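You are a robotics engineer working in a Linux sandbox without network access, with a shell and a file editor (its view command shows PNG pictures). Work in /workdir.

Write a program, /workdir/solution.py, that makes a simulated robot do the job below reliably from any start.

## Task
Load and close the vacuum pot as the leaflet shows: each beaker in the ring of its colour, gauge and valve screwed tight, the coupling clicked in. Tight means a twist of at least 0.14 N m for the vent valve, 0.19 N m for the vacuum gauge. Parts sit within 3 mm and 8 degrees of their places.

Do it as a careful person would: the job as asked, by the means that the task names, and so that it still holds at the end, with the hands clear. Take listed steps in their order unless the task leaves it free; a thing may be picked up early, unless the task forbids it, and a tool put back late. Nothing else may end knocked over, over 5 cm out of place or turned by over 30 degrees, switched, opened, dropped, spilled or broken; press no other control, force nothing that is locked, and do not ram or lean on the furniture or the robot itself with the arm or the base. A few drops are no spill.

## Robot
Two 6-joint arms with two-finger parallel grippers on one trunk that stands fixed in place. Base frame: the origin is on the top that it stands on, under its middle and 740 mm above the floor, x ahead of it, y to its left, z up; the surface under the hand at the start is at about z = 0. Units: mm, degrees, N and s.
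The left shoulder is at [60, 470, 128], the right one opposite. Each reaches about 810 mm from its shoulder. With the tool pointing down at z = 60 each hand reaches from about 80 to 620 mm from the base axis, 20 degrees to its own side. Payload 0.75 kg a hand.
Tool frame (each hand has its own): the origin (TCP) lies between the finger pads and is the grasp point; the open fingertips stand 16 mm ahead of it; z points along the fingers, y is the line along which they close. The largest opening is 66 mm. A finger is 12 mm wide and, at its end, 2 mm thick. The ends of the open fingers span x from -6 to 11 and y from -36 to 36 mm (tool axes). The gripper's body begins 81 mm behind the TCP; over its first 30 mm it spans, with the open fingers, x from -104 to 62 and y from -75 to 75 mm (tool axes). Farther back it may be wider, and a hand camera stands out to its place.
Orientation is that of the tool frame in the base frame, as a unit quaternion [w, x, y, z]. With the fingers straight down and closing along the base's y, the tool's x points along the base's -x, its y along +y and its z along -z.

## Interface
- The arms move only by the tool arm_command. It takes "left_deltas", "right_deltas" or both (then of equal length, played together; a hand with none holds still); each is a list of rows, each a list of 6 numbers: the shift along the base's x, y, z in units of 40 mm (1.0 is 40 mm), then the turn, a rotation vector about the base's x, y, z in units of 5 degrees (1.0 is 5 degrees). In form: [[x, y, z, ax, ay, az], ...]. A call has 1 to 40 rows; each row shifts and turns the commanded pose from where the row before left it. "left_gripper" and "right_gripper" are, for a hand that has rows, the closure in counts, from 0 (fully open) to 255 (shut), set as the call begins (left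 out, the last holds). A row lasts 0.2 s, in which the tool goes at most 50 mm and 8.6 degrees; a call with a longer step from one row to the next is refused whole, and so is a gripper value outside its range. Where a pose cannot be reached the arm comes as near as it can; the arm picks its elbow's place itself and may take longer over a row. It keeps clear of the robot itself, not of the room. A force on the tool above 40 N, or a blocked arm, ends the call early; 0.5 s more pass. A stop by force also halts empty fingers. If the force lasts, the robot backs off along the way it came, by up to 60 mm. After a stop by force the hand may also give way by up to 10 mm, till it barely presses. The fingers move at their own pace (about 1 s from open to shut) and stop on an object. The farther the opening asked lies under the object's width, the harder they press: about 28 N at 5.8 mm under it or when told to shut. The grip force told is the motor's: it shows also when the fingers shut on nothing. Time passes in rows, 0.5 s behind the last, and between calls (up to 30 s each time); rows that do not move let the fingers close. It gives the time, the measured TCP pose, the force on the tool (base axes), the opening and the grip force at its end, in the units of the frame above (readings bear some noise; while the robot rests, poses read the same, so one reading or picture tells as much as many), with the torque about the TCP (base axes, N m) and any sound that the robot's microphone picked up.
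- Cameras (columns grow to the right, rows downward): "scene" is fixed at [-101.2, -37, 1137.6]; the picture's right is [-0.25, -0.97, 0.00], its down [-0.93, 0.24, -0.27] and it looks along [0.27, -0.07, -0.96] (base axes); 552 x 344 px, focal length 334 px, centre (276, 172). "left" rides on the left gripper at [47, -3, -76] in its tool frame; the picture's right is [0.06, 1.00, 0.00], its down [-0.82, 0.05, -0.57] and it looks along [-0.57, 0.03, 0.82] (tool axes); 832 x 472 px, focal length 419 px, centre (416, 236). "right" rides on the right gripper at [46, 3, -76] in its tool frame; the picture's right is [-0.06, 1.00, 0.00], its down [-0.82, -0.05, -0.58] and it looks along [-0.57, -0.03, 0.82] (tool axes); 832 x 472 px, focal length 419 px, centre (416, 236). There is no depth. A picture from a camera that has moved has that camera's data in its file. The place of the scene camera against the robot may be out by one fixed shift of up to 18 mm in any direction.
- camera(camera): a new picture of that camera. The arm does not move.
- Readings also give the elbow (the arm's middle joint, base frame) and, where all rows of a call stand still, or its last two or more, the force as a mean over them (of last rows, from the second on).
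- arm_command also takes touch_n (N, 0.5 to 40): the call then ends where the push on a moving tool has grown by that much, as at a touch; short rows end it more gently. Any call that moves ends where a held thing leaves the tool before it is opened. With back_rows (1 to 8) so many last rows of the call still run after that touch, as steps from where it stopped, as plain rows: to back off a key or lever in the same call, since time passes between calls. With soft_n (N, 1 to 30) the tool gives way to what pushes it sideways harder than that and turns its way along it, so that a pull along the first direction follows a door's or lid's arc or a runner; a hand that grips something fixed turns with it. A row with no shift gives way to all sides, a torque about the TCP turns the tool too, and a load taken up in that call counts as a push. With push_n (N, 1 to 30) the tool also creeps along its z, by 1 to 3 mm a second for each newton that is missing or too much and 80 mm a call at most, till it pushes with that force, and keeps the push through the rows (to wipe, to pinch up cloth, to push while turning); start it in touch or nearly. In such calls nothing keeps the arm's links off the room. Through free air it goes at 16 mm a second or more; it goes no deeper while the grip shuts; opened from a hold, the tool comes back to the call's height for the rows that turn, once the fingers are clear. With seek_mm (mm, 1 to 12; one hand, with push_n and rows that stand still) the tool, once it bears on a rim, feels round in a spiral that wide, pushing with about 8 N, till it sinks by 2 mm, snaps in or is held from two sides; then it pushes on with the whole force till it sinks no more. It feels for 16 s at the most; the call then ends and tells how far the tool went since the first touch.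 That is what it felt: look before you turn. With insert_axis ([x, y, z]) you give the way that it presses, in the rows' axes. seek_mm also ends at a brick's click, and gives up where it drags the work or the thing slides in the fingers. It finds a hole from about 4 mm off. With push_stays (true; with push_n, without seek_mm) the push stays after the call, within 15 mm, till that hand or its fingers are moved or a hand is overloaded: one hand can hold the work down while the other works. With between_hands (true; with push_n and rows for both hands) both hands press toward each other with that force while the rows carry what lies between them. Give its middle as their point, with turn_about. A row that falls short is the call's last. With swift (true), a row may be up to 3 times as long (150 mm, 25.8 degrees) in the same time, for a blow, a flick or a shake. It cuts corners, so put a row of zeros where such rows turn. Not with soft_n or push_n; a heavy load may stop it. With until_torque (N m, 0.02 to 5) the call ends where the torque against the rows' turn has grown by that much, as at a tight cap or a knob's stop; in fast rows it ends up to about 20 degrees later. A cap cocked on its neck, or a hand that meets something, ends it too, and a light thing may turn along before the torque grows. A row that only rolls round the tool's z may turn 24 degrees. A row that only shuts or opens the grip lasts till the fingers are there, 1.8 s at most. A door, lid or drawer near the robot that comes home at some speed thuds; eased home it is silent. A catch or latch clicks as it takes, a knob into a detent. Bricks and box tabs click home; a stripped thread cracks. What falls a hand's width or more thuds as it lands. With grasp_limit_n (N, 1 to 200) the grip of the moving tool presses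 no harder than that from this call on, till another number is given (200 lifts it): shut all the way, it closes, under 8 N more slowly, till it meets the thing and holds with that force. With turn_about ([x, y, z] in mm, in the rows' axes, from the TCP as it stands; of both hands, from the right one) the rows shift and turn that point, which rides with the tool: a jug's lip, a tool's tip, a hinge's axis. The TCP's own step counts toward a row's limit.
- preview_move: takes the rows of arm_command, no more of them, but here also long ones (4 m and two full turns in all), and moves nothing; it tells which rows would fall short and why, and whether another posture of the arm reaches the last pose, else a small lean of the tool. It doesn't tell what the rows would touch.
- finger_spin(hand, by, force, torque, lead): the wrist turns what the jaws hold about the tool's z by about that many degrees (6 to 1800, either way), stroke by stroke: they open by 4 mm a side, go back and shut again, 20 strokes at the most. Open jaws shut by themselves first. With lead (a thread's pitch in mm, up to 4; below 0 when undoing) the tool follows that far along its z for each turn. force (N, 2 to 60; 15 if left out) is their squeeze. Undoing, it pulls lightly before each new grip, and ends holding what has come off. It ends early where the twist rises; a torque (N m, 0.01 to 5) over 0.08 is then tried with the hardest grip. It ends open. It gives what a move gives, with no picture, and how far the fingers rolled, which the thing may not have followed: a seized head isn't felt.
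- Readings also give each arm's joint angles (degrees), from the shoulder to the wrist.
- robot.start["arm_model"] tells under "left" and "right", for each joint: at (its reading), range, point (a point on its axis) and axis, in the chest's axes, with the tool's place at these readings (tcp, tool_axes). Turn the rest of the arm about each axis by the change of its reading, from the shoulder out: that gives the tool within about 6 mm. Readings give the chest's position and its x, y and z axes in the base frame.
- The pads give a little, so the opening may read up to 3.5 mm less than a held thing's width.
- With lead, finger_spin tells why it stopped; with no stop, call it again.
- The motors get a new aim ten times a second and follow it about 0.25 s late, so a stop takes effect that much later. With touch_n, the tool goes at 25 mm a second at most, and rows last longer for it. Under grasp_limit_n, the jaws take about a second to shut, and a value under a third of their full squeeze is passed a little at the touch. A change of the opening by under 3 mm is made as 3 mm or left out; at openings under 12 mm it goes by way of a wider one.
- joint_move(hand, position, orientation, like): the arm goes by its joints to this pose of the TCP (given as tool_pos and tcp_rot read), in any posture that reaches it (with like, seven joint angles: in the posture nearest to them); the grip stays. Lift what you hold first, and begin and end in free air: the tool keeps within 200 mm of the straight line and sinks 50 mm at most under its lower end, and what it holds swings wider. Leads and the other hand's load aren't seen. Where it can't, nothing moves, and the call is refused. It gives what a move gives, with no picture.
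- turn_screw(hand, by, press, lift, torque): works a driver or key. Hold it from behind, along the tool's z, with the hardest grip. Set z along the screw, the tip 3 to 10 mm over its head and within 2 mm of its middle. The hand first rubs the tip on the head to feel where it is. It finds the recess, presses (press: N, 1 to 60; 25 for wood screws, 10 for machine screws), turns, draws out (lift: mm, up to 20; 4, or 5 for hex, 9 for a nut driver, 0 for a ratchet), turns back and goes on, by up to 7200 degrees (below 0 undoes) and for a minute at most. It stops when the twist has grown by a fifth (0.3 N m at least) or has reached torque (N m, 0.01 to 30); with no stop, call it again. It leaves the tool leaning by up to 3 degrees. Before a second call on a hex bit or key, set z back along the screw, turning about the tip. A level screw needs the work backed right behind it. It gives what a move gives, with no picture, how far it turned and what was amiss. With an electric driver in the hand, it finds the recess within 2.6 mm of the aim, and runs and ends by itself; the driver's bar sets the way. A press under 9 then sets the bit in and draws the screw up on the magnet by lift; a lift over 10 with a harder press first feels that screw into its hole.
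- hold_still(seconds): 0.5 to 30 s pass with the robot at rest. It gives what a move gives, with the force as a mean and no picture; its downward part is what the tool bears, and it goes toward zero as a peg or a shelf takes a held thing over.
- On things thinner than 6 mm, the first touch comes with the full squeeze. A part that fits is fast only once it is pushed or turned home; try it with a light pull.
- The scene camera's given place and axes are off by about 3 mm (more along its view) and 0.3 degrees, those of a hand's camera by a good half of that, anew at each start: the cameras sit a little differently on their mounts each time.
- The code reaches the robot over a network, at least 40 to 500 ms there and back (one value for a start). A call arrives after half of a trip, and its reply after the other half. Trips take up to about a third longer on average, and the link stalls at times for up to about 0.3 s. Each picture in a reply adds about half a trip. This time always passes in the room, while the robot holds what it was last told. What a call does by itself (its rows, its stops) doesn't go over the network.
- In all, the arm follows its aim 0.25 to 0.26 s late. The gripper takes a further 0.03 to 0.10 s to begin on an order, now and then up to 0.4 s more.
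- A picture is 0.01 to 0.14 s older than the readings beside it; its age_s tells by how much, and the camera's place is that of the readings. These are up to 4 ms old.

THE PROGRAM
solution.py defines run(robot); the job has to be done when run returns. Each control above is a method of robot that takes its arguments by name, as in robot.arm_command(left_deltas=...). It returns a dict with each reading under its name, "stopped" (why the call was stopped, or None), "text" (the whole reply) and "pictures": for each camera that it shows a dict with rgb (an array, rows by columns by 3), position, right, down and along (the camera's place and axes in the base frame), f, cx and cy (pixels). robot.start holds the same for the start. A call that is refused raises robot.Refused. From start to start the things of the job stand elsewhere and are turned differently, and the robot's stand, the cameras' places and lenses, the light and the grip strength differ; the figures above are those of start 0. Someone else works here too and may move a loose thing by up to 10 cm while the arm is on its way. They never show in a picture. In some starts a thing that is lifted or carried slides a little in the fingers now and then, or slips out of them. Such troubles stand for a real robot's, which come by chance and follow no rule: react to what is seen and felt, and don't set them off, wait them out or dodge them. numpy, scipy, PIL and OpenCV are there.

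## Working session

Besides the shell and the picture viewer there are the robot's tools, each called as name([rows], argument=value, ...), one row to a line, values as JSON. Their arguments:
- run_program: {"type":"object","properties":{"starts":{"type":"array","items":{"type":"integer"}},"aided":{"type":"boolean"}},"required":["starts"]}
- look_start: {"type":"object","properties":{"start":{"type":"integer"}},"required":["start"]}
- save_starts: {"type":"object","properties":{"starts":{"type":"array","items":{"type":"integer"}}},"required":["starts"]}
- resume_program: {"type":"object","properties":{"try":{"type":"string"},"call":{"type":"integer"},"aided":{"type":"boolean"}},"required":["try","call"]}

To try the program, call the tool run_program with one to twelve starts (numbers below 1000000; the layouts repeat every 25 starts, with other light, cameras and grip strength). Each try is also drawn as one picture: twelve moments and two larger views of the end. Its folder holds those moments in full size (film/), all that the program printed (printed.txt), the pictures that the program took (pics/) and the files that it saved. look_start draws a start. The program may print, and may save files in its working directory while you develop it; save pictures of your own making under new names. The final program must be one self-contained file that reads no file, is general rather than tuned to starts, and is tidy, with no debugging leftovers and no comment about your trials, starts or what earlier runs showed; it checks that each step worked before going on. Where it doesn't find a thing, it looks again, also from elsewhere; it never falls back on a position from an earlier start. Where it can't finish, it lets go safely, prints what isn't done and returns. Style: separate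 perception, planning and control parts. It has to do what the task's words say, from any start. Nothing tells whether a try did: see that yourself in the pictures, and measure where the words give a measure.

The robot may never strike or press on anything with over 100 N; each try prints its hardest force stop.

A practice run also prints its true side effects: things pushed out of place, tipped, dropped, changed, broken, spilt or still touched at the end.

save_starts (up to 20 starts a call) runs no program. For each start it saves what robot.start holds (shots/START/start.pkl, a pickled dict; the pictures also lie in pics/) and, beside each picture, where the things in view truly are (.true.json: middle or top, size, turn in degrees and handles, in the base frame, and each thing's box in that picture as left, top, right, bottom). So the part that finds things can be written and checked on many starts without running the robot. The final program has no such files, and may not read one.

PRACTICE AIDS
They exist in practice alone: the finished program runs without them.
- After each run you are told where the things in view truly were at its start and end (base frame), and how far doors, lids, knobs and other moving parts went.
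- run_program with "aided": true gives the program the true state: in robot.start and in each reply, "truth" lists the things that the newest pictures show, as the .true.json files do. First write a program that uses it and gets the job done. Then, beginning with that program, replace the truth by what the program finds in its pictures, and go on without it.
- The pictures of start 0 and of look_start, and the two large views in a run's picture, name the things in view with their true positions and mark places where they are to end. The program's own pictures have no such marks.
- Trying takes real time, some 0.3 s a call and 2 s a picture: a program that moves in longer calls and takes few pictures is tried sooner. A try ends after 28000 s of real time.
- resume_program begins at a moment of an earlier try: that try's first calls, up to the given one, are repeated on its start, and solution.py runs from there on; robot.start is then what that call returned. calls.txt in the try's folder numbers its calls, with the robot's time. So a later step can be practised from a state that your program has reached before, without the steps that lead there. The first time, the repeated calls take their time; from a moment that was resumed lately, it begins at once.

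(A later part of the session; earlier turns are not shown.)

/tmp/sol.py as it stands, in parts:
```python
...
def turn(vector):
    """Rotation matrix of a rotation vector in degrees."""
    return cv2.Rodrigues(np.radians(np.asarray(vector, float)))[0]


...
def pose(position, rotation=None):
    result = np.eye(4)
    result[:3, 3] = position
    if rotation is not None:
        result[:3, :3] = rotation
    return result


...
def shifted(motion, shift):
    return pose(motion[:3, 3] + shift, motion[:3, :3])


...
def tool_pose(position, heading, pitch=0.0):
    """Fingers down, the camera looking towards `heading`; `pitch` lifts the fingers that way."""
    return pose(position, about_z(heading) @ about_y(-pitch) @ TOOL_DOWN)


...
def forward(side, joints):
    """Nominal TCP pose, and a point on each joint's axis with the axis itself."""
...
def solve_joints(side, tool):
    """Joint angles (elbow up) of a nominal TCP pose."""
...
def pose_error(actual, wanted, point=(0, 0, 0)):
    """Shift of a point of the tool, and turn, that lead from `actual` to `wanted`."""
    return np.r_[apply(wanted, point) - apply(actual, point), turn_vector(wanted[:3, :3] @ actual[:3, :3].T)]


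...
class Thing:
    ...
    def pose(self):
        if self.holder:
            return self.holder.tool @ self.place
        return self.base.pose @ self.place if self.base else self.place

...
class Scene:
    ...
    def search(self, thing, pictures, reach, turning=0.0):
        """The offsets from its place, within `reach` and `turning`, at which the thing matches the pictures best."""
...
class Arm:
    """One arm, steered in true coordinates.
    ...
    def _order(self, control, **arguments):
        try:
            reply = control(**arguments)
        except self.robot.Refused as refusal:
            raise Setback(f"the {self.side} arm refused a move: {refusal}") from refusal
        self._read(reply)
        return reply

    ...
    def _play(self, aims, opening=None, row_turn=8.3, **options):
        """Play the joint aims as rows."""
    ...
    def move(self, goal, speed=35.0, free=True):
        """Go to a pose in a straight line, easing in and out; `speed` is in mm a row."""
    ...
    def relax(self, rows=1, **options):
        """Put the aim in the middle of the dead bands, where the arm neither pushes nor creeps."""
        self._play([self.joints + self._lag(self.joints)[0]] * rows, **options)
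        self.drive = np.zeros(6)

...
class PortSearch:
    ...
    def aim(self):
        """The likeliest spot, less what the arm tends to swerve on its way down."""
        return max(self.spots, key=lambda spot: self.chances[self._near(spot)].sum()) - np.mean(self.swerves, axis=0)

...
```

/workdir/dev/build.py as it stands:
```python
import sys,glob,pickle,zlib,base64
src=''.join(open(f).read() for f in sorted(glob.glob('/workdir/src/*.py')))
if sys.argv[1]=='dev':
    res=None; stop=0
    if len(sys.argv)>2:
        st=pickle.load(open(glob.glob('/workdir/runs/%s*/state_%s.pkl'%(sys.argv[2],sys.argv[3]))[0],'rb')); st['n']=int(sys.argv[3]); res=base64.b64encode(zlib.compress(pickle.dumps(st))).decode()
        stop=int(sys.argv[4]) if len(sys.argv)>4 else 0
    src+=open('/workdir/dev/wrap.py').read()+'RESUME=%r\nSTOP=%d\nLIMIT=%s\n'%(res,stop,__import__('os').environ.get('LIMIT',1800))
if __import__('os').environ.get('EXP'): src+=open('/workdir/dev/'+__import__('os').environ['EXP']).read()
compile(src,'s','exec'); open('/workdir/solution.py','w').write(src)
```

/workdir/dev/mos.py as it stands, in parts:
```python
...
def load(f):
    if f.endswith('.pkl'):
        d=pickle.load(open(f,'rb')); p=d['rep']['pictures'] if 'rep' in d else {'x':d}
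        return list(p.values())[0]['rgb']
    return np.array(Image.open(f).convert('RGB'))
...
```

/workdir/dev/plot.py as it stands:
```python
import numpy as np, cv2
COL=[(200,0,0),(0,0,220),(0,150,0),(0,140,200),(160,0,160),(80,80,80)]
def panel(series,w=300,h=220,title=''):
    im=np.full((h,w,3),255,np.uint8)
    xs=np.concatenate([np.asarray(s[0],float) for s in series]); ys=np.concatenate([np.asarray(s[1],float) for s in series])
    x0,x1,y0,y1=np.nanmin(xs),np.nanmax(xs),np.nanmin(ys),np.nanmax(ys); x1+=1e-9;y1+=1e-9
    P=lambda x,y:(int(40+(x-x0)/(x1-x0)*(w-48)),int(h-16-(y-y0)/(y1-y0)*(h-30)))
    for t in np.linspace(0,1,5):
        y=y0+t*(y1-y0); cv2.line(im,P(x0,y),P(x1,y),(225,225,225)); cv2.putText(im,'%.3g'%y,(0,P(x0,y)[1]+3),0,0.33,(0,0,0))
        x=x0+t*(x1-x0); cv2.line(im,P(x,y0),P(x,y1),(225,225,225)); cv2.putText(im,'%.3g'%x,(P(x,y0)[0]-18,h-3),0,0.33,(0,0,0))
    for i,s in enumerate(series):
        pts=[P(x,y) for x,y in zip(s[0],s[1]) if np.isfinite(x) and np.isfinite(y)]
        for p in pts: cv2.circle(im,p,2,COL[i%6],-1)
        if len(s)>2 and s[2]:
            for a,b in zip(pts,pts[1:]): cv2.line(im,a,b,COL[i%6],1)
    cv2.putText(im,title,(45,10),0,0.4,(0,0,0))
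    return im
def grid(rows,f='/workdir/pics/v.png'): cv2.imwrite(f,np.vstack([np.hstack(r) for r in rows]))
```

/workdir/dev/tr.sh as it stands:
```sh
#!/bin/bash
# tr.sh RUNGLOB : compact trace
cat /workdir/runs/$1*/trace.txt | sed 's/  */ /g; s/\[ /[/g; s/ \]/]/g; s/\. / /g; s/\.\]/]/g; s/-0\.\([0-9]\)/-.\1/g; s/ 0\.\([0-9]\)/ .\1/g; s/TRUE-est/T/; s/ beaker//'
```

```bash
cd /workdir; cut -c1-400 runs/045*/out.txt | grep -v "^left\|^chest"
```

```text
{'stopped': None, 'text': 'every row is in reach', 'every row is in reach': '', 'truth': [{'name': 'vacuum pot', 'centre': [186.0, -18.0, 37.0], 'size': [186.0, 186.0, 74.0], 'yaw': -94.0, 'tilt': 0, 'foot_top_z': [0.0, 74.0]}, {'name': 'beaker carrier', 'centre': [73.0, 187.0, 37.0], 'size': [151.0, 151.0, 58.0], 'yaw': -90.0, 'tilt': 0, 'foot_top_z': [8.0, 66.0]}, {'name': 'red resin beaker', 'c
{'stopped': None, 'text': 'right hand would fall short: row 1 (row 1: the arm is stretched; short by 164.0 mm and 0.0 degrees; no clear posture reaches the last pose from here)', 'right hand would fall short': 'row 1 (row 1: the arm is stretched; short by 164.0 mm and 0.0 degrees; no clear posture reaches the last pose from here)', 'truth': [{'name': 'vacuum pot', 'centre': [186.0, -18.0, 37.0], '
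start aim  0.00  0.00  0.00  0.00  0.00 | q  0.02  1.41  0.15 -0.02  0.23 | f [ -5. -15.  -7.] 
jm aim  0.00  0.00  0.00  0.00  0.00 | q  0.01  1.41  0.15 -0.02  0.23 | f [ -4. -12.  -6.] 8.6
clock: 8.6
right_tool_pos: [179.6, 27.8, 187.6]
right_tcp_rot: [0.0, -0.643, 0.766, -0.002]
right_ft_force: [-3.5, -12.3, -6.1]
right_ft_torque: [0.39, -0.17, 0.01]
right_gripper_width: 65.9
right_finger_force: 0.1
right_joint angles: [76.6, 33.6, 0.0, 48.3, -0.2, 98.3, -3.5]
right_elbow: [110.1, -260.1, 345.2]
row aim  0.00  0.49  0.00  0.00  0.00 | q  0.02  1.41  0.24 -0.04  0.11 | f [ 3. 11.  6.] 
row aim  0.00 -0.83  0.00  0.00  0.00 | q  0.01  1.39  0.24 -0.04  0.12 | f [ 6. 19.  5.] 
row aim  0.00 -1.65  0.00  0.00  0.00 | q  0.01  1.00  0.28 -0.01  0.17 | f [ 3. 11. -1.] 
row aim  0.00 -1.74  0.00  0.00  0.00 | q  0.02  0.53  0.64 -0.04 -0.08 | f [ 5. 20.  5.] 
row aim  0.00  1.13  0.00  0.00  0.00 | q  0.05  1.60  0.46 -0.11 -0.05 | f [ -4. -18.  -7.] 
row aim  0.00  1.49  0.00  0.00  0.00 | q  0.05  2.02  0.23 -0.10  0.01 | f [ -4. -22.  -8.] 
row aim  0.00  0.38  0.00  0.00  0.00 | q  0.03  2.09 -0.24 -0.03  0.26 | f [3. 8. 3.] 
row aim  0.00  0.83  0.00  0.00  0.00 | q  0.01  2.10 -0.13 -0.03  0.16 | f [ 3. 12.  7.] 
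row aim  0.00  0.16  0.00  0.00  0.00 | q  0.03  2.09  0.11 -0.01 -0.00 | f [ 4. 18.  7.] 
row aim  0.00  1.57  0.00  0.00  0.00 | q  0.01  2.27  0.06  0.07  0.11 | f [ -4. -17.  -5.] 
row aim  0.00  1.14  0.00  0.00  0.00 | q -0.01  2.27  0.05  0.07 -0.01 | f [ 2. 10.  6.] 
row aim  0.00 -1.79  0.00  0.00  0.00 | q  0.01  0.78  0.77 -0.03 -0.22 | f [ 2.  9. -1.] 
row aim  0.00  1.29  0.00  0.00  0.00 | q  0.04  1.32  0.95 -0.09 -0.36 | f [0. 0. 4.] 
row aim  0.00 -1.68  0.00  0.00  0.00 | q  0.15  1.12  0.53  0.07 -0.00 | f [-0.  1. -7.] 
row aim  0.00  0.83  0.00  0.00  0.00 | q  0.17  1.27  0.36  0.09  0.07 | f [ -3. -15.  -5.] 
row aim  0.00 -1.17  0.00  0.00  0.00 | q  0.14  0.99  1.06  0.06 -0.44 | f [ 5. 24.  6.] 
row aim  0.00  1.31  0.00  0.00  0.00 | q  0.14  0.90  1.44 -0.13 -0.65 | f [-0.  3.  6.] 
row aim  0.00  0.15  0.00  0.00  0.00 | q  0.15  0.90  1.44 -0.18 -0.56 | f [ -3. -12.  -6.] 
row aim  0.00 -0.72  0.00  0.00  0.00 | q  0.16  0.88  0.44 -0.12  0.24 | f [ 1.  3. -1.] 
row aim  0.00 -0.28  0.00  0.00  0.00 | q  0.16  0.94  0.45 -0.10 -0.17 | f [ 3. 13.  6.] 
row aim  0.00 -1.70  0.00  0.00  0.00 | q  0.14  0.87  0.24 -0.01  0.13 | f [-1. -3. -8.] 
row aim  0.00 -1.35  0.00  0.00  0.00 | q  0.14  0.84  0.24 -0.01  0.03 | f [ 4. 16.  5.] 
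row aim  0.00  0.61  0.00  0.00  0.00 | q  0.14  0.85  0.25 -0.01  0.11 | f [0. 5. 6.] 
row aim  0.00  0.53  0.00  0.00  0.00 | q  0.14  0.85  0.29 -0.01  0.06 | f [-1. -3.  2.] 
row aim  0.00  0.00  0.00  0.00  0.00 | q  0.14  0.89  0.85  0.00 -0.26 | f [ 2. 12.  6.] 
jm aim  0.00  0.00  0.00  0.00  0.00 | q  0.13  0.84  0.93  0.00 -0.34 | f [ -3. -12.  -6.] 33.5
jm aim  0.00  0.42  0.00  0.00  0.00 | q  0.13  0.88  0.84 -0.12 -0.27 | f [ -4. -16.  -7.] 34.2
jm aim  0.00 -0.42  0.00  0.00  0.00 | q  0.10  0.85  0.04 -0.12  0.40 | f [ -5. -17.  -8.] 35.0
jm aim  0.00  1.79  0.00  0.00  0.00 | q  0.10  1.92  0.18  0.08  0.15 | f [1. 3. 6.] 35.8
jm aim  0.00  1.73  0.00  0.00  0.00 | q  0.08  1.93  0.26  0.12  0.11 | f [0. 2. 5.] 36.6
jm aim  0.00  0.67  0.00  0.00  0.00 | q  0.03  1.98  0.24  0.11  0.14 | f [ -4. -11.  -5.] 37.4
jm aim  0.00  0.54  0.00  0.00  0.00 | q  0.01  2.00  0.18  0.08  0.16 | f [2. 5. 2.] 38.1
jm aim  0.00  0.68  0.00  0.00  0.00 | q  0.02  2.00  0.19  0.06  0.07 | f [ 3. 14.  6.] 38.9
jm aim  0.00 -0.40  0.00  0.00  0.00 | q  0.04  1.96  0.25 -0.01  0.05 | f [ 3. 10.  0.] 39.6
jm aim  0.00 -1.31  0.00  0.00  0.00 | q  0.02  1.82  0.11 -0.01  0.29 | f [-0.  1. -6.] 40.4
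jm aim  0.00  0.80  0.00  0.00  0.00 | q  0.02  1.81  0.14  0.02  0.14 | f [ 2. 10.  6.] 41.2
jm aim  0.00  0.09  0.00  0.00  0.00 | q  0.03  1.78  0.22 -0.10  0.11 | f [ -3. -12.  -8.] 42.0
jm aim  0.00 -0.68  0.00  0.00  0.00 | q  0.01  1.80  0.21  0.09  0.10 | f [ 4. 20.  5.] 42.8
jm aim  0.00 -0.05  0.00  0.00  0.00 | q  0.01  1.79  0.59  0.08 -0.22 | f [ 5. 20.  6.] 43.6
jm aim  0.00  1.40  0.00  0.00  0.00 | q  0.03  1.80  0.55 -0.03 -0.06 | f [ -6. -19.  -7.] 44.4
jm aim  0.00  1.56  0.00  0.00  0.00 | q  0.02  1.80  0.56 -0.01 -0.08 | f [ -2. -11.  -1.] 45.1
jm aim  0.00 -0.51  0.00  0.00  0.00 | q  0.01  1.82  0.46 -0.03  0.03 | f [ 0.  2. -4.] 45.9
jm aim  0.00  0.26  0.00  0.00  0.00 | q  0.02  1.79  0.43 -0.01  0.01 | f [ 2. 11.  4.] 46.7
jm aim  0.00 -0.64  0.00  0.00  0.00 | q  0.01  1.79  0.38  0.01  0.17 | f [ 3.  8. -2.] 47.5
jm aim  0.00  0.34  0.00  0.00  0.00 | q -0.00  1.74  0.14  0.08  0.22 | f [ -4. -15.  -8.] 48.3
jm aim  0.00 -0.58  0.00  0.00  0.00 | q  0.02  1.73  0.13 -0.03  0.21 | f [ 4. 17.  5.] 49.0
jm aim  0.00 -0.39  0.00  0.00  0.00 | q  0.01  1.74  0.16 -0.03  0.22 | f [ 4. 20.  7.] 49.8
jm aim  0.00  1.40  0.00  0.00  0.00 | q  0.02  1.72  0.25 -0.03  0.05 | f [-1. -5.  1.] 50.6
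jm aim  0.00 -0.98  0.00  0.00  0.00 | q  0.02  1.71  0.22  0.07  0.10 | f [ 1.  6. -3.] 51.4
jm aim  0.00  0.44  0.00  0.00  0.00 | q -0.01  1.70  0.24  0.09  0.03 | f [ 3. 12.  5.] 52.2
jm aim  0.00  0.00  0.00  0.00  0.00 | q  0.02  1.69  0.24 -0.00  0.05 | f [-1. -6. -6.] 53.0
row aim  0.00 -1.50  0.00  0.00  0.00 | q  0.02  1.65 -0.24 -0.01  0.41 | f [ 1. -1. -7.] 
row aim  0.00  1.20  0.00  0.00  0.00 | q  0.02  1.68  0.33  0.01  0.16 | f [2. 8. 6.] 
row aim  0.00  1.03  0.00  0.00  0.00 | q  0.02  1.70  0.34  0.01  0.16 | f [-0. -2. -0.] 
row aim  0.00 -0.94  0.00  0.00  0.00 | q  0.01  1.27  0.64  0.00  0.03 | f [ 6. 24.  6.] 
row aim  0.00  1.36  0.00  0.00  0.00 | q  0.05  1.53  0.64  0.00  0.01 | f [ -2. -11.  -2.] 
row aim  0.00 -1.59  0.00  0.00  0.00 | q  0.06  0.41  1.14 -0.00 -0.37 | f [ 7. 24.  7.] 
row aim  0.00 -0.59  0.00  0.00  0.00 | q  0.08  0.38  1.04 -0.09 -0.35 | f [ -2. -11.  -7.] 
row aim  0.00 -1.26  0.00  0.00  0.00 | q  0.16  0.37  0.62 -0.02 -0.07 | f [ -3. -10.  -9.] 
row aim  0.00 -0.18  0.00  0.00  0.00 | q  0.16  0.37  0.72 -0.02 -0.17 | f [ -3. -17.  -8.] 
row aim  0.00  1.07  0.00  0.00  0.00 | q  0.15  1.38  0.62 -0.02 -0.08 | f [ -3. -16.  -4.] 
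row aim  0.00 -0.97  0.00  0.00  0.00 | q  0.12  1.37  0.46  0.07 -0.05 | f [-1. -2. -6.] 
row aim  0.00 -1.61  0.00  0.00  0.00 | q  0.12  1.35  0.37  0.05  0.00 | f [-1. -0. -7.] 
row aim  0.00 -0.34  0.00  0.00  0.00 | q  0.14  1.33  0.36  0.06  0.01 | f [ 3. 12.  3.] 
row aim  0.00 -1.09  0.00  0.00  0.00 | q  0.13  1.30 -0.01  0.09  0.28 | f [-1. -7. -8.] 
row aim  0.00 -1.47  0.00  0.00  0.00 | q  0.13  1.27 -0.04  0.09  0.28 | f [ 3. 13.  2.] 
row aim  0.00  0.29  0.00  0.00  0.00 | q  0.12  1.30  0.12 -0.03  0.11 | f [1. 3. 2.] 
row aim  0.00 -0.72  0.00  0.00  0.00 | q  0.15  1.28  0.28 -0.00  0.07 | f [ 2. 11.  2.] 
row aim  0.00  0.62  0.00  0.00  0.00 | q  0.13  1.24  0.87 -0.13 -0.37 | f [ -3. -15.  -7.] 
row aim  0.00 -1.08  0.00  0.00  0.00 | q  0.13  1.25  0.53 -0.01 -0.01 | f [-0. -0. -5.] 
row aim  0.00  1.59  0.00  0.00  0.00 | q  0.14  2.13  0.55 -0.05 -0.08 | f [ -5. -21.  -8.] 
row aim  0.00 -0.49  0.00  0.00  0.00 | q  0.12  2.08  0.05  0.08  0.15 | f [ 0.  2. -4.] 
row aim  0.00 -1.42  0.00  0.00  0.00 | q  0.10  0.98  0.32  0.09  0.03 | f [ 6. 23.  7.] 
row aim  0.00  0.46  0.00  0.00  0.00 | q  0.13  1.01  0.25 -0.00  0.15 | f [ -6. -22.  -8.] 
row aim  0.00  1.54  0.00  0.00  0.00 | q  0.13  1.91  0.16 -0.01  0.14 | f [ -3. -15.  -4.] 
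row aim  0.00  0.00  0.00  0.00  0.00 | q  0.14  1.90  0.06  0.06  0.24 | f [-2. -8. -7.] 
jm aim  0.00  0.00  0.00  0.00  0.00 | q  0.13  1.89  0.05  0.08  0.24 | f [ 2. 11.  3.] 77.8
jm aim  0.00  0.00  0.00  0.00  0.00 | q  0.12  1.89  0.05  0.08  0.23 | f [ 2. 10.  2.] 78.6
```

```bash
cd /workdir; cat > dev/x2.py <<'EOF'

def run(robot):
    import re
    A=Arm(robot,'right'); log=[]
    A.move(tool_pose([180,-100,230],80)); A.move(tool_pose([180,30,185],80)); A.relax(); A.bias[:]=0
    base=A.aim.copy(); dice=np.random.default_rng(0); far=shifted(forward('right',base)[0],[15,75,30])
    def jm(aim):
        tool=forward('right',aim)[0]; x,y,z,w=Rotation.from_matrix(tool[:3,:3]).as_quat()
        r=A._order(robot.joint_move,hand='right',position=tool[:3,3].tolist(),orientation=[w,x,y,z]); A.aim=aim.copy(); return r
    def show(tag):
        t=robot.preview_move(right_deltas=[(pose_error(forward('right',A.aim)[0],far)/[40,40,40,5,5,5]).tolist()])['text']
        m=re.search(r'short by ([\d.]+)',t)
        log.append((tag,A.aim-base,A.joints-base,A.force,float(m.group(1)) if m else np.nan))
    ramp=np.r_[np.arange(0,2.6,.13),np.arange(2.6,-2.6,-.2),np.arange(-2.6,0,.2)]
    for s in ramp: A._play([base+np.eye(6)[1]*s]); show('row')
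    jm(base)
    for s in ramp: jm(base+np.eye(6)[1]*s); show('jm')
    for s in np.r_[np.arange(0,1.5,.07),np.arange(1.5,0,-.07)]: A._play([base+np.eye(6)[4]*s]); show('wrow')
    for s in np.r_[np.arange(0,1.5,.07),np.arange(1.5,0,-.07)]: jm(base+np.eye(6)[4]*s); show('wjm')
    pickle.dump(log,open('x.pkl','wb'))
EOF
EXP=x2.py python dev/build.py dev; cat > /tmp/p.py <<'EOF'
import pickle,glob
exec(open('/workdir/dev/plot.py').read())
L=pickle.load(open(sorted(glob.glob('/workdir/runs/*/x.pkl'))[-1],'rb')); P=[]
for tag in dict.fromkeys(l[0] for l in L):
    D=[l for l in L if l[0]==tag]; a=np.array([l[1] for l in D]); q=np.array([l[2] for l in D]); n=np.arange(len(D)); j=np.argmax(np.ptp(a,axis=0))
    P.append([panel([(n,a[:,j],1),(n,q[:,j],1)],430,250,tag+' aim, q'),panel([(n,q[:,2],1),(n,q[:,4],1),(n,q[:,0],1),(n,q[:,3],1)],500,250,'elbow blue, wrist red, waist green'),panel([(n,[l[4] for l in D],1)],400,250,'short')])
grid(P)
EOF
```

```text
(no output)
```

run_program(starts=[118])

```text
start 118: the program ran to its end; ended at 175 s after 417 calls; force stops 0; side effects: none; picture: runs/046_start118/film.png
truly, at the start (base frame, mm): vacuum pot middle [186.0, -18.0, 37.0], turned -94.0 degrees; beaker carrier middle [73.0, 187.0, 37.0], turned -90.0 degrees; red resin beaker middle [236.0, -311.0, 34.0], turned -90.0 degrees; red resin beaker middle [236.0, -239.0, 34.0], turned -90.0 degrees; grey resin beaker middle [164.0, -239.0, 34.0], turned -90.0 degrees; white resin beaker middle [164.0, -311.0, 34.0], turned -90.0 degrees; sealing ring middle [200.0, -275.0, 14.0], turned -90.0 degrees; acrylic lid middle [211.0, 305.0, 30.0], turned -90.0 degrees; vacuum gauge middle [35.0, -265.0, 36.0], turned -90.0 degrees; vent valve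 middle [35.0, -190.0, 36.0], turned -90.0 degrees; hose coupling middle [35.0, -340.0, 37.0], turned -90.0 degrees; beaker board middle [150.0, -275.0, 13.0], turned -90.0 degrees; vacuum lid board middle [151.0, 255.0, 4.0], turned -90.0 degrees; vacuum pot leaflet middle [438.0, -17.0, 133.0], turned -91.0 degrees
truly, at the end (base frame, mm): vacuum pot middle [186.0, -18.0, 37.0], turned -94.0 degrees; beaker carrier middle [73.0, 187.0, 37.0], turned -90.0 degrees; red resin beaker middle [236.0, -311.0, 34.0], turned -90.0 degrees; red resin beaker middle [236.0, -239.0, 34.0], turned -90.0 degrees; grey resin beaker middle [164.0, -239.0, 34.0], turned -90.0 degrees; white resin beaker middle [164.0, -311.0, 34.0], turned -90.0 degrees; sealing ring middle [200.0, -275.0, 14.0], turned -90.0 degrees; acrylic lid middle [211.0, 305.0, 30.0], turned -90.0 degrees; vacuum gauge middle [35.0, -265.0, 36.0], turned -90.0 degrees; vent valve middle [35.0, -190.0, 36.0], turned -90.0 degrees; hose coupling middle [35.0, -340.0, 37.0], turned -90.0 degrees; vacuum pot leaflet middle [438.0, -17.0, 133.0], turned -91.0 degrees; vacuum lid board middle [151.0, 255.0, 4.0], turned -90.0 degrees; beaker board middle [150.0, -275.0, 13.0], turned -90.0 degrees
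```

```bash
cd /workdir; python /tmp/p.py
```

```text
(no output)
```

View /workdir/pics/v.png

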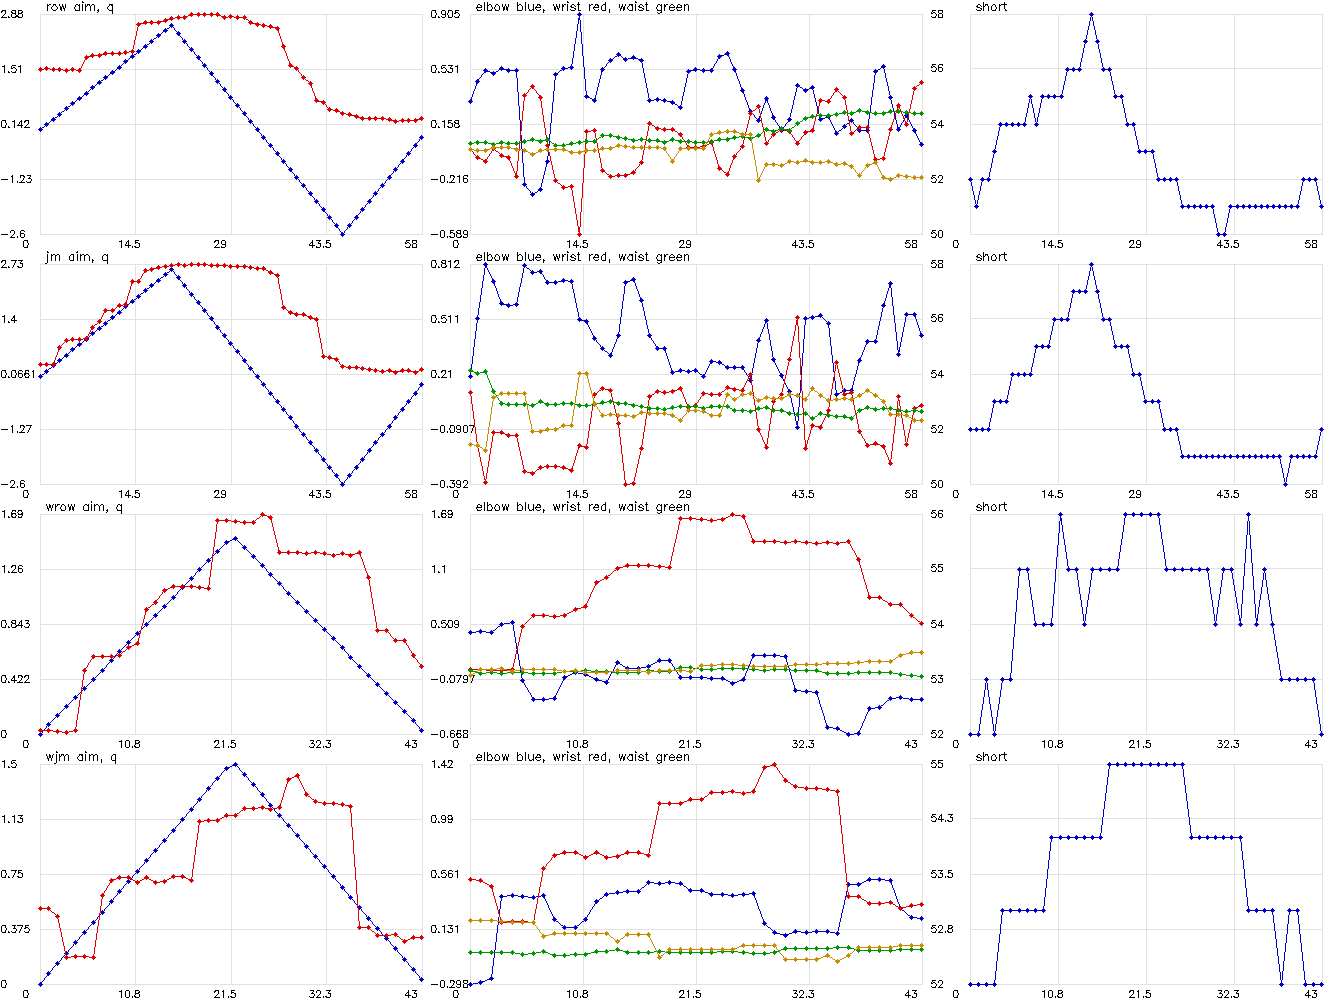

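```bash
cd /workdir; cat > dev/x2.py <<'EOF'

def run(robot):
    A=Arm(robot,'right'); log=[]
    A.move(tool_pose([180,-100,230],80)); A.move(tool_pose([180,30,185],80)); A.relax(); A.bias[:]=0
    base=A.aim.copy()
    def jm(aim):
        tool=forward('right',aim)[0]; x,y,z,w=Rotation.from_matrix(tool[:3,:3]).as_quat()
        r=A._order(robot.joint_move,hand='right',position=tool[:3,3].tolist(),orientation=[w,x,y,z]); A.aim=aim.copy(); return r
    def test(tag,row,n,per=1):
        jm(base); T=forward('right',base)[0]
        for i in range(n):
            A._order(robot.arm_command,right_deltas=[list(np.divide(row,[40,40,40,5,5,5]))]*per)
            for k in range(per): T=pose(T[:3,3]+row[:3],turn(row[3:])@T[:3,:3])
            log.append((tag,solve_joints('right',T)-base,A.joints-base))
    test('zero',[0,0,0,0,0,0],15)
    test('x .16',[.16,0,0,0,0,0],35)
    test('x .04 x5',[.04,0,0,0,0,0],20,5)
    test('rz .04',[0,0,0,0,0,.04],40)
    test('rz .02 x5',[0,0,0,0,0,.02],15,5)
    test('y -.13',[0,-.13,0,0,0,0],45)
    test('z -.3',[0,0,-.3,0,0,0],40)
    test('rx .04',[0,0,0,.04,0,0],40)
    pickle.dump(log,open('x.pkl','wb'))
EOF
EXP=x2.py python dev/build.py dev; cat > /tmp/p.py <<'EOF'
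import pickle,glob
exec(open('/workdir/dev/plot.py').read())
L=pickle.load(open(sorted(glob.glob('/workdir/runs/*/x.pkl'))[-1],'rb')); P=[]
for tag in dict.fromkeys(l[0] for l in L):
    D=[l for l in L if l[0]==tag]; a=np.array([l[1] for l in D]); q=np.array([l[2] for l in D]); n=np.arange(len(D))
    P.append([panel([(n,a[:,j],1),(n,q[:,j],1)],240,165,tag+' j%d'%(j+1)) for j in range(6)])
grid(P)
EOF
```

```text
(no output)
```

run_program(starts=[118], aided=true)

```text
start 118: the program ran to its end; ended at 232 s after 262 calls; force stops 0; side effects: none; picture: runs/047_start118/film.png
truly, at the start (base frame, mm): vacuum pot middle [186.0, -18.0, 37.0], turned -94.0 degrees; beaker carrier middle [73.0, 187.0, 37.0], turned -90.0 degrees; red resin beaker middle [236.0, -311.0, 34.0], turned -90.0 degrees; red resin beaker middle [236.0, -239.0, 34.0], turned -90.0 degrees; grey resin beaker middle [164.0, -239.0, 34.0], turned -90.0 degrees; white resin beaker middle [164.0, -311.0, 34.0], turned -90.0 degrees; sealing ring middle [200.0, -275.0, 14.0], turned -90.0 degrees; acrylic lid middle [211.0, 305.0, 30.0], turned -90.0 degrees; vacuum gauge middle [35.0, -265.0, 36.0], turned -90.0 degrees; vent valve middle [35.0, -190.0, 36.0], turned -90.0 degrees; hose coupling middle [35.0, -340.0, 37.0], turned -90.0 degrees; beaker board middle [150.0, -275.0, 13.0], turned -90.0 degrees; vacuum lid board middle [151.0, 255.0, 4.0], turned -90.0 degrees; vacuum pot leaflet middle [438.0, -17.0, 133.0], turned -91.0 degrees
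truly, at the end (base frame, mm): vacuum pot middle [186.0, -18.0, 37.0], turned -94.0 degrees; beaker carrier middle [73.0, 187.0, 37.0], turned -90.0 degrees; red resin beaker middle [236.0, -311.0, 34.0], turned -90.0 degrees; red resin beaker middle [236.0, -239.0, 34.0], turned -90.0 degrees; grey resin beaker middle [164.0, -239.0, 34.0], turned -90.0 degrees; white resin beaker middle [164.0, -311.0, 34.0], turned -90.0 degrees; sealing ring middle [200.0, -275.0, 14.0], turned -90.0 degrees; acrylic lid middle [211.0, 305.0, 30.0], turned -90.0 degrees; vacuum gauge middle [35.0, -265.0, 36.0], turned -90.0 degrees; vent valve middle [35.0, -190.0, 36.0], turned -90.0 degrees; hose coupling middle [35.0, -340.0, 37.0], turned -90.0 degrees; vacuum pot leaflet middle [438.0, -17.0, 133.0], turned -91.0 degrees; vacuum lid board middle [151.0, 255.0, 4.0], turned -90.0 degrees; beaker board middle [150.0, -275.0, 13.0], turned -90.0 degrees
```

```bash
cd /workdir; python /tmp/p.py
```

```text
(no output)
```

View /workdir/pics/v.png

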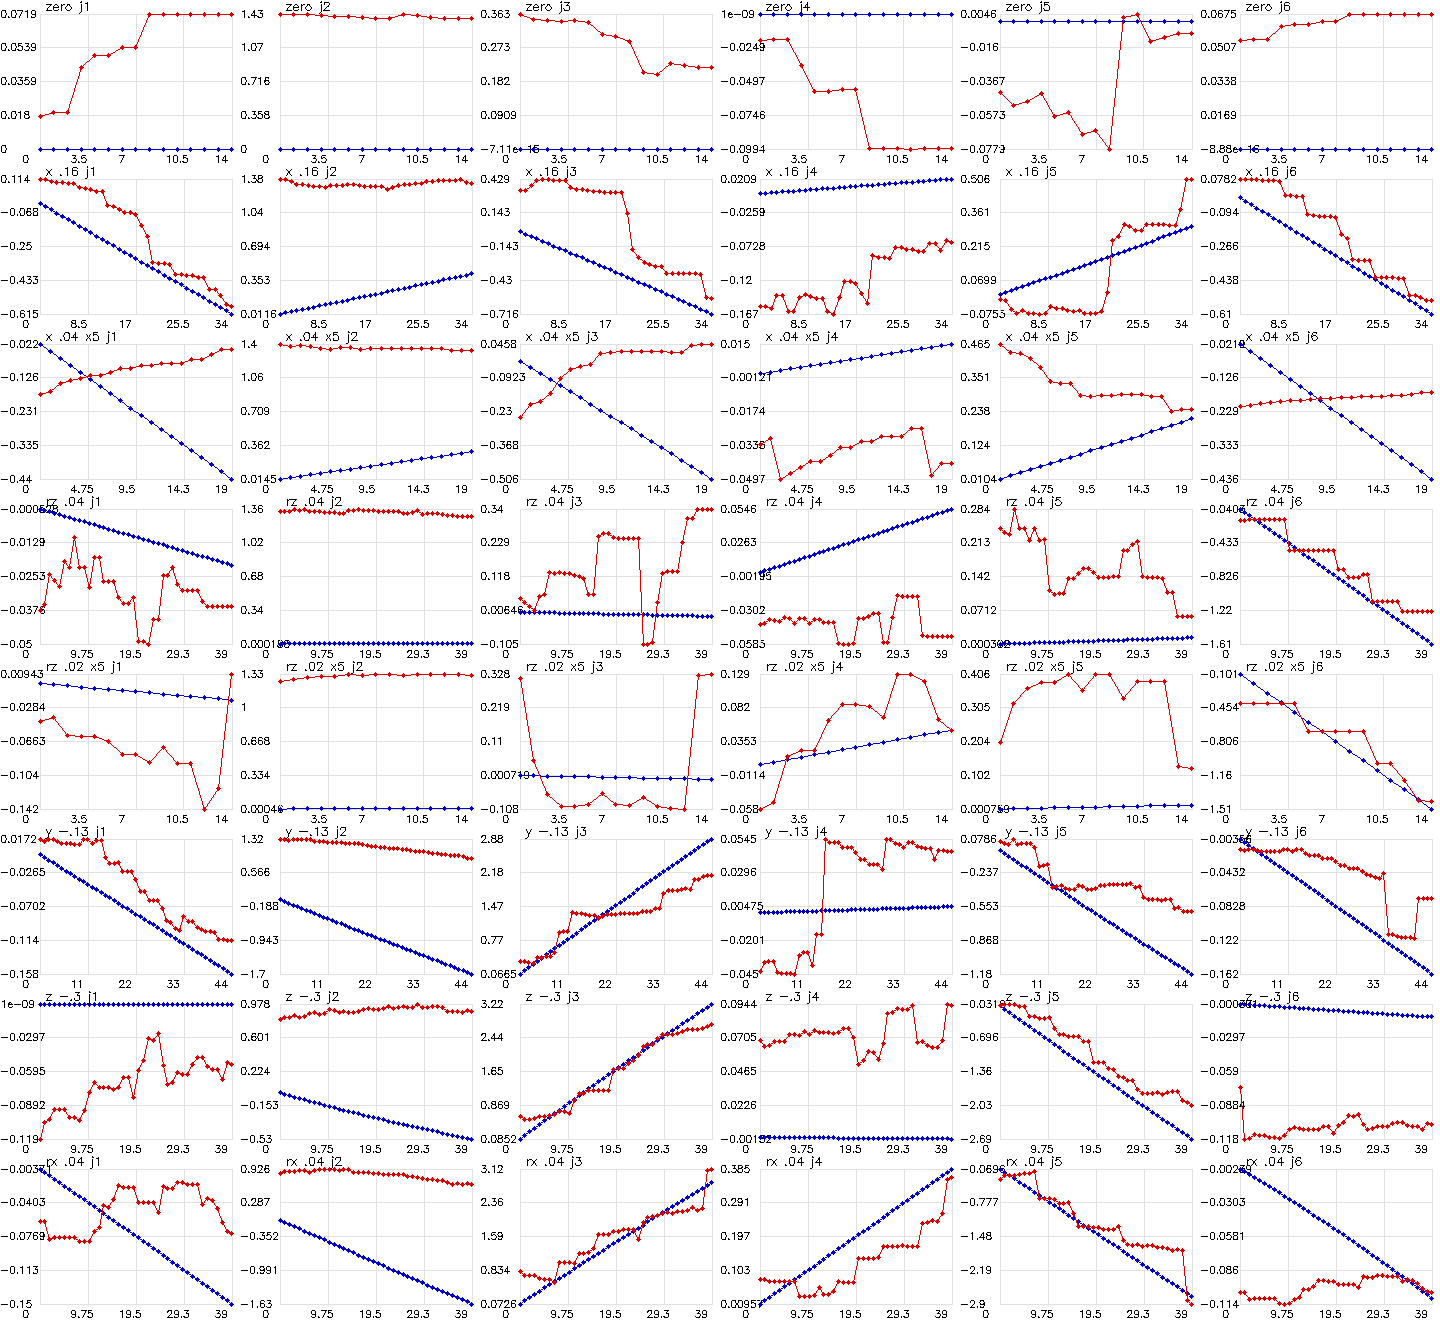

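```bash
cd /workdir; dev/tr.sh 044_start120 | grep -E "SETBACK|FIND|FOUND|PLACED" | cut -c1-100 | head -24; dev/tr.sh 044_start120 | grep -B5 -A12 -m2 "SETBACK.*left the tool" | cut -c1-140
```

```text
129 216 PLACED carrier .9 .4
176 286 PLACED red 1.3 .0
221 351 PLACED white .4 .0
267 417 PLACED grey .6 .0
313 482 PLACED red 1.0 .0
336 519 SETBACK the right arm was stopped: stopped in row 7 (right hand): the held thing left the to
339 523 FIND sealing ring
354 554 FOUND sealing ring [207.9 -281.2 7.8] T [-4.9 -.8 .2] y0 t0 z8
418 639 PLACED sealing ring .8 .0
441 677 SETBACK the left arm was stopped: stopped in row 5 (left hand): the held thing left the tool
444 681 FIND lid
456 702 FOUND lid [210.5 305.5 8.1] T [-1.5 -1.5 -.1] y-1 t0 z8
539 814 PLACED lid .9 .1
706 1051 SETBACK the lid is not where it was
706 1051 FIND pot
716 1066 FOUND pot [219.2 -26.8 -.1] T [-3.1 .8 .1] y2 t0 z0
719 1070 SETBACK the vacuum gauge is not where it was
719 1070 FIND vacuum gauge
729 1089 FOUND vacuum gauge [219 -25.7 101.9] T [-3 -1.3 .1] y0 t0 z102
732 1093 PLACED vacuum gauge 220.3 .0
856 1256 SETBACK the thread of the vent valve does not take
967 1389 SETBACK the right arm was stopped: stopped in row 12 (right hand): the held thing left the 
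968 1390 FIND vent valve
980 1412 FOUND vent valve [215.6 34.1 107.2] T [-2.6 -1.1 -.2] y0 t0 z107
329 509 move r [293.8 -272.9 29.4] h90 f[1 1 6] tw0.03 w29.6 e [1.9 1.3 .4]
331 510 obs sealing ring r #331 sup .90 n80 s0 [205 -274.1 8] tilt .0 T [-5 -.9 0] y0 t0 z8
334 514 settle r [291.9 -274.3 29.4] h90 f[3 1 -1] tw-.10 w29.6 e [-.1 -.2 .4 -.3 .6 .1]
335 516 grip [0 200] r [292.3 -273.9 29.5] h90 f[1 0 1] tw-.08 w8.9
336 519 reply arm_command ['stopped in row 7 (right hand): the held thing left the tool; the commanded pose is now the measured one'] stoppe
336 519 SETBACK the right arm was stopped: stopped in row 7 (right hand): the held thing left the tool; the commanded pose is now the measur
336 519 RECOVER sealing ring real 377 
337 520 grip [20] r [293.4 -273.5 58.6] h90 f[2 0 -6] tw-.01 w20.0
339 523 back_off [12] r [296.3 -271.3 71.9] h90 f[-0 1 -7] tw0.00 w20.0
339 523 FIND sealing ring
340 524 move l [206.6 193.9 195.3] h-86 f[2 0 -9] tw0.11 w66.0 e [1.1 -.8 .3]
341 528 move l [229.8 330.5 250.4] h-30 f[-6 4 -10] tw0.00 w66.0 e [-.2 .5 .4]
342 529 grip [66] r [298 -270.3 74.3] h90 f[-5 -3 -5] tw-.03 w66.0
343 531 move r [301.2 -267.5 157.4] h91 f[-0 1 -8] tw0.00 w66.0 e [3.2 2.8 2.4]
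344 539 move r [159.4 -154.5 181.7] h-90 f[-2 -12 -5] tw0.04 w66.0 e [2.3 2.3 5.2]
347 543 move r [63.1 -178 161.5] h-40 f[1 2 5] tw0.00 w66.0 e [1.4 2.6 6.5]
348 545 move r [61.6 -179.7 131.4] h-40 f[0 3 6] tw0.00 w66.0 e [-.1 .9 5.4]
351 548 move r [61.6 -179.6 158.3] h-40 f[-0 -0 -8] tw0.09 w66.0 e [0.2 .7 3.3]
--
440 675 move l [212.7 303.3 80.9] h-88 f[0 -0 -16] tw0.06 w21.9 e [-1.2 2 -2]
440 675 CHECKPOINT 440 set_down lid
440 675 SET_DOWN lid real 495 
440 675 LINE_UP lid real 495 (30.0, -72.16468099286479)
441 677 reply arm_command ['stopped in row 5 (left hand): the held thing left the tool; the commanded pose is now the measured one'] stopped
441 677 SETBACK the left arm was stopped: stopped in row 5 (left hand): the held thing left the tool; the commanded pose is now the measured
441 677 RECOVER lid real 497 
442 679 grip [44] l [213.4 303.9 145.9] h-88 f[4 -4 1] tw-.02 w43.6
444 681 back_off [12] l [211.5 304 159.9] h-88 f[5 -5 -0] tw-.05 w43.6
444 681 FIND lid
445 682 move r [204.3 -242.4 194.7] h85 f[2 0 -9] tw-.09 w65.5 e [0.3 1.1 -.3]
446 686 move r [229 -328.9 251.1] h30 f[-7 -6 -9] tw0.02 w65.5 e [-1 1.1 1.1]
447 688 grip [66] l [210.4 303.2 160.3] h-88 f[0 0 -3] tw-.01 w65.6
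448 690 move l [105.8 298.8 243.1] h-60 f[-2 10 -8] tw-.01 w65.6 e [-.9 1.6 1.4]
451 696 move l [207.5 335.8 180.9] h-135 f[6 -8 6] tw0.03 w65.6 e [2.1 -.9 2]
454 701 move l [226.9 247.9 217.7] h170 f[-4 10 -7] tw0.00 w65.6 e [1 -2.2 1]
456 702 obs lid l #450 sup .84 n435 s2 [210.4 305.5 8.4] tilt .0 T [-1.4 -1.5 -.4] y-1 t0 z8
456 702 obs lid l #453 sup .94 n359 s3 [210.5 305.5 8.1] tilt .0 T [-1.5 -1.5 -.1] y-1 t0 z8
```

```bash
cd /workdir; dev/tr.sh 044_start120 | awk '$1>=755' | grep -vE "obs pot|settle|LINE_UP" | cut -c1-140 | awk '{k=$3" "$4; if (k=="obs lid" && (n++%3)) next; print}' | tail -75 | head -64
```

```text
865 1267 obs vent valve H r #865 sup .89 n61 s2 [214.6 34.1 121.7] tilt 1.6 T [-4.3 -.5 -2.2] y0 t2 z119
865 1267 obs lid r #865 sup .56 n291 s0 [218.5 -25.8 68.4] tilt .3 T [-3.4 -1.2 -.4] y-0 t0 z68
872 1275 sink [5.3 3] r [214.8 33 166.4] h-178 f[-8 -25 -9] tw0.01 w24.1
884 1289 sink [4.9 3] r [216.3 34.2 162.6] h-178 f[-5 -21 -3] tw0.05 w24.1
885 1291 press [5] r [216.2 34 162.6] h-178 f[-4 -12 -7] tw0.05 w24.1
886 1292 press [5] r [216.1 33.9 162.8] h-178 f[5 13 3] tw0.00 w24.1
887 1293 press [5] r [216 33.9 162.7] h-178 f[5 12 2] tw0.04 w24.1
889 1294 obs vent valve H r #889 sup .87 n62 s2 [215.5 34.2 110.2] tilt .6 T [-4.3 -1.1 -2.7] y0 t0 z108
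891 1297 back_off [9.2] r [215.4 33.9 170.8] h-178 f[10 28 8] tw0.02 w24.1
893 1298 obs vent valve H r #893 sup .85 n62 s1 [215.9 35 116.4] tilt 1.5 T [-3.5 -1.6 -1.4] y0 t1 z115
897 1303 obs vent valve H r #897 sup .94 n62 s1 [214.3 34.5 117.4] tilt 1.2 T [-4.1 -1.2 -1.4] y0 t1 z116
899 1306 sink [1 3] r [214.6 33.9 168.9] h-178 f[-0 0 3] tw0.02 w24.1
907 1315 sink [5.3 3] r [214 33.1 166.3] h-178 f[2 2 9] tw0.04 w24.1
910 1319 back_off [5.7] r [213.9 33.1 172.4] h-178 f[10 27 8] tw-.03 w24.1
912 1320 obs vent valve H r #912 sup .94 n62 s1 [213.6 34.3 118.4] tilt 1.5 T [-3.3 -.8 -1.9] y0 t1 z117
912 1320 obs lid r #912 sup .51 n279 s2 [218.3 -25.6 68.4] tilt .3 T [-3.2 -1.4 -.4] y-0 t0 z68
916 1325 sink [2 3] r [213.5 33 168.4] h-178 f[-2 -8 -1] tw0.02 w24.1
931 1344 sink [6 3] r [213.7 33.3 166.2] h-178 f[4 11 14] tw0.04 w24.1
934 1348 back_off [6] r [212.7 33.1 172.5] h-178 f[9 28 6] tw0.04 w24.1
936 1349 obs vent valve H r #936 sup .90 n62 s1 [211.8 34.6 116] tilt 2.2 T [-3.2 -1 -1.5] y0 t2 z114
942 1356 obs vent valve H r #942 sup .90 n62 s0 [213.6 33.3 117.5] tilt .9 T [-3.3 -1.2 -2] y0 t1 z116
950 1366 obs vent valve H r #950 sup .94 n62 s0 [213.5 33 117.8] tilt 1.1 T [-4 -1.2 -1.3] y0 t1 z116
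950 1366 obs lid r #950 sup .51 n296 s1 [218.4 -25.6 68.4] tilt .3 T [-3.3 -1.4 -.4] y-0 t0 z68
954 1370 obs vent valve H r #954 sup .87 n61 s0 [215.1 33.8 119.3] tilt .8 T [-3.8 -.8 -1.8] y0 t0 z118
956 1373 sink [2.9 3] r [214.9 33.7 168.2] h-178 f[3 12 6] tw0.04 w24.1
962 1380 sink [6.7 3] r [216 34.3 162.2] h-179 f[-4 -16 -4] tw0.03 w24.1
964 1381 obs vent valve H r #964 sup .87 n61 s0 [215.4 34.2 109.2] tilt .7 T [-3.2 -1.3 -1.2] y0 t0 z108
964 1381 CHECKPOINT 964 screw_in vent valve
964 1381 SCREW_IN vent valve real 1276 
965 1383 grip [0 11] r [216 34.4 162.2] h-179 f[-0 -4 -4] tw0.04 w24.6
966 1385 press [4] r [216 33.8 162] h-179 f[8 26 10] tw0.04 w24.6
967 1389 reply arm_command ['stopped in row 12 (right hand): the held thing left the tool; the commanded pose is now the measured one'] stop
967 1389 SETBACK the right arm was stopped: stopped in row 12 (right hand): the held thing left the tool; the commanded pose is now the meas
967 1389 RECOVER vent valve real 1290 
968 1390 grip [36] r [212.4 33 168.8] h-61 f[-0 -1 -4] tw-.01 w36.0
968 1390 FIND vent valve
969 1392 move r [209.4 32.3 205.1] h-60 f[-8 -27 -11] tw0.03 w36.0 e [-3 -.7 10.1]
970 1396 move r [228.9 -331.5 257.1] h30 f[8 8 5] tw-.01 w36.0 e [-1.1 -1.5 7.1]
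971 1398 grip [66] l [225.4 327.7 250.5] h-30 f[-6 7 -9] tw-.03 w65.9
972 1401 move l [37.7 248.5 227.2] h0 f[0 9 -8] tw0.03 w65.9 e [-2.1 -2.5 1.4]
975 1407 move l [150.5 104.5 221] h-70 f[-5 14 -8] tw0.05 w65.9 e [-.4 -.4 1.4]
978 1411 move l [231.4 103.8 186.3] h-120 f[-0 -2 6] tw0.02 w65.9 e [0.5 -.3 1.3]
980 1412 obs vent valve l #974 NONE [215.7 35 115.8] tilt .0 T [-2.7 -2 -8.8] y0 t0 z107
980 1412 obs vent valve l #977 sup .87 n93 s7 [215.8 33.7 106.6] tilt .0 T [-2.8 -.7 .4] y0 t0 z107
980 1412 obs vent valve l #980 sup .82 n93 s0 [215.6 34.1 107.2] tilt .0 T [-2.6 -1.1 -.2] y0 t0 z107
980 1412 FOUND vent valve [215.6 34.1 107.2] T [-2.6 -1.1 -.2] y0 t0 z107
981 1415 move l [230.8 103.7 194] h-120 f[-3 4 -8] tw0.03 w65.9 e [0.4 -.7 -1]
982 1419 move l [229 328.6 249.7] h-30 f[7 -7 5] tw0.03 w65.9 e [-1 -1.4 -.3]
982 1419 PICK vent valve real 1319 
983 1421 grip [66] r [226 -334.8 264.6] h31 f[-7 -4 -9] tw-.03 w66.0
983 1421 SETBACK the right arm cannot reach [216 34 245]
983 1421 RECOVER vent valve real 1320 
983 1421 PICK vent valve real 1320 
984 1422 grip [66] r [222 -336.9 271.9] h31 f[-7 -4 -9] tw-.03 w66.0
984 1422 SETBACK the right arm cannot reach [216 34 245]
984 1422 RECOVER vent valve real 1321 
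984 1422 PICK vent valve real 1321 
985 1423 grip [66] r [218.7 -339.7 279.8] h31 f[-8 -4 -9] tw-.10 w66.0
985 1423 SETBACK the right arm cannot reach [216 34 245]
985 1423 RECOVER vent valve real 1322 
985 1423 PICK vent valve real 1322 
986 1424 grip [66] r [215.6 -342.1 287.4] h32 f[-8 -4 -9] tw-.08 w66.0
986 1424 SETBACK the right arm cannot reach [216 34 245]
986 1424 RECOVER vent valve real 1323 
```

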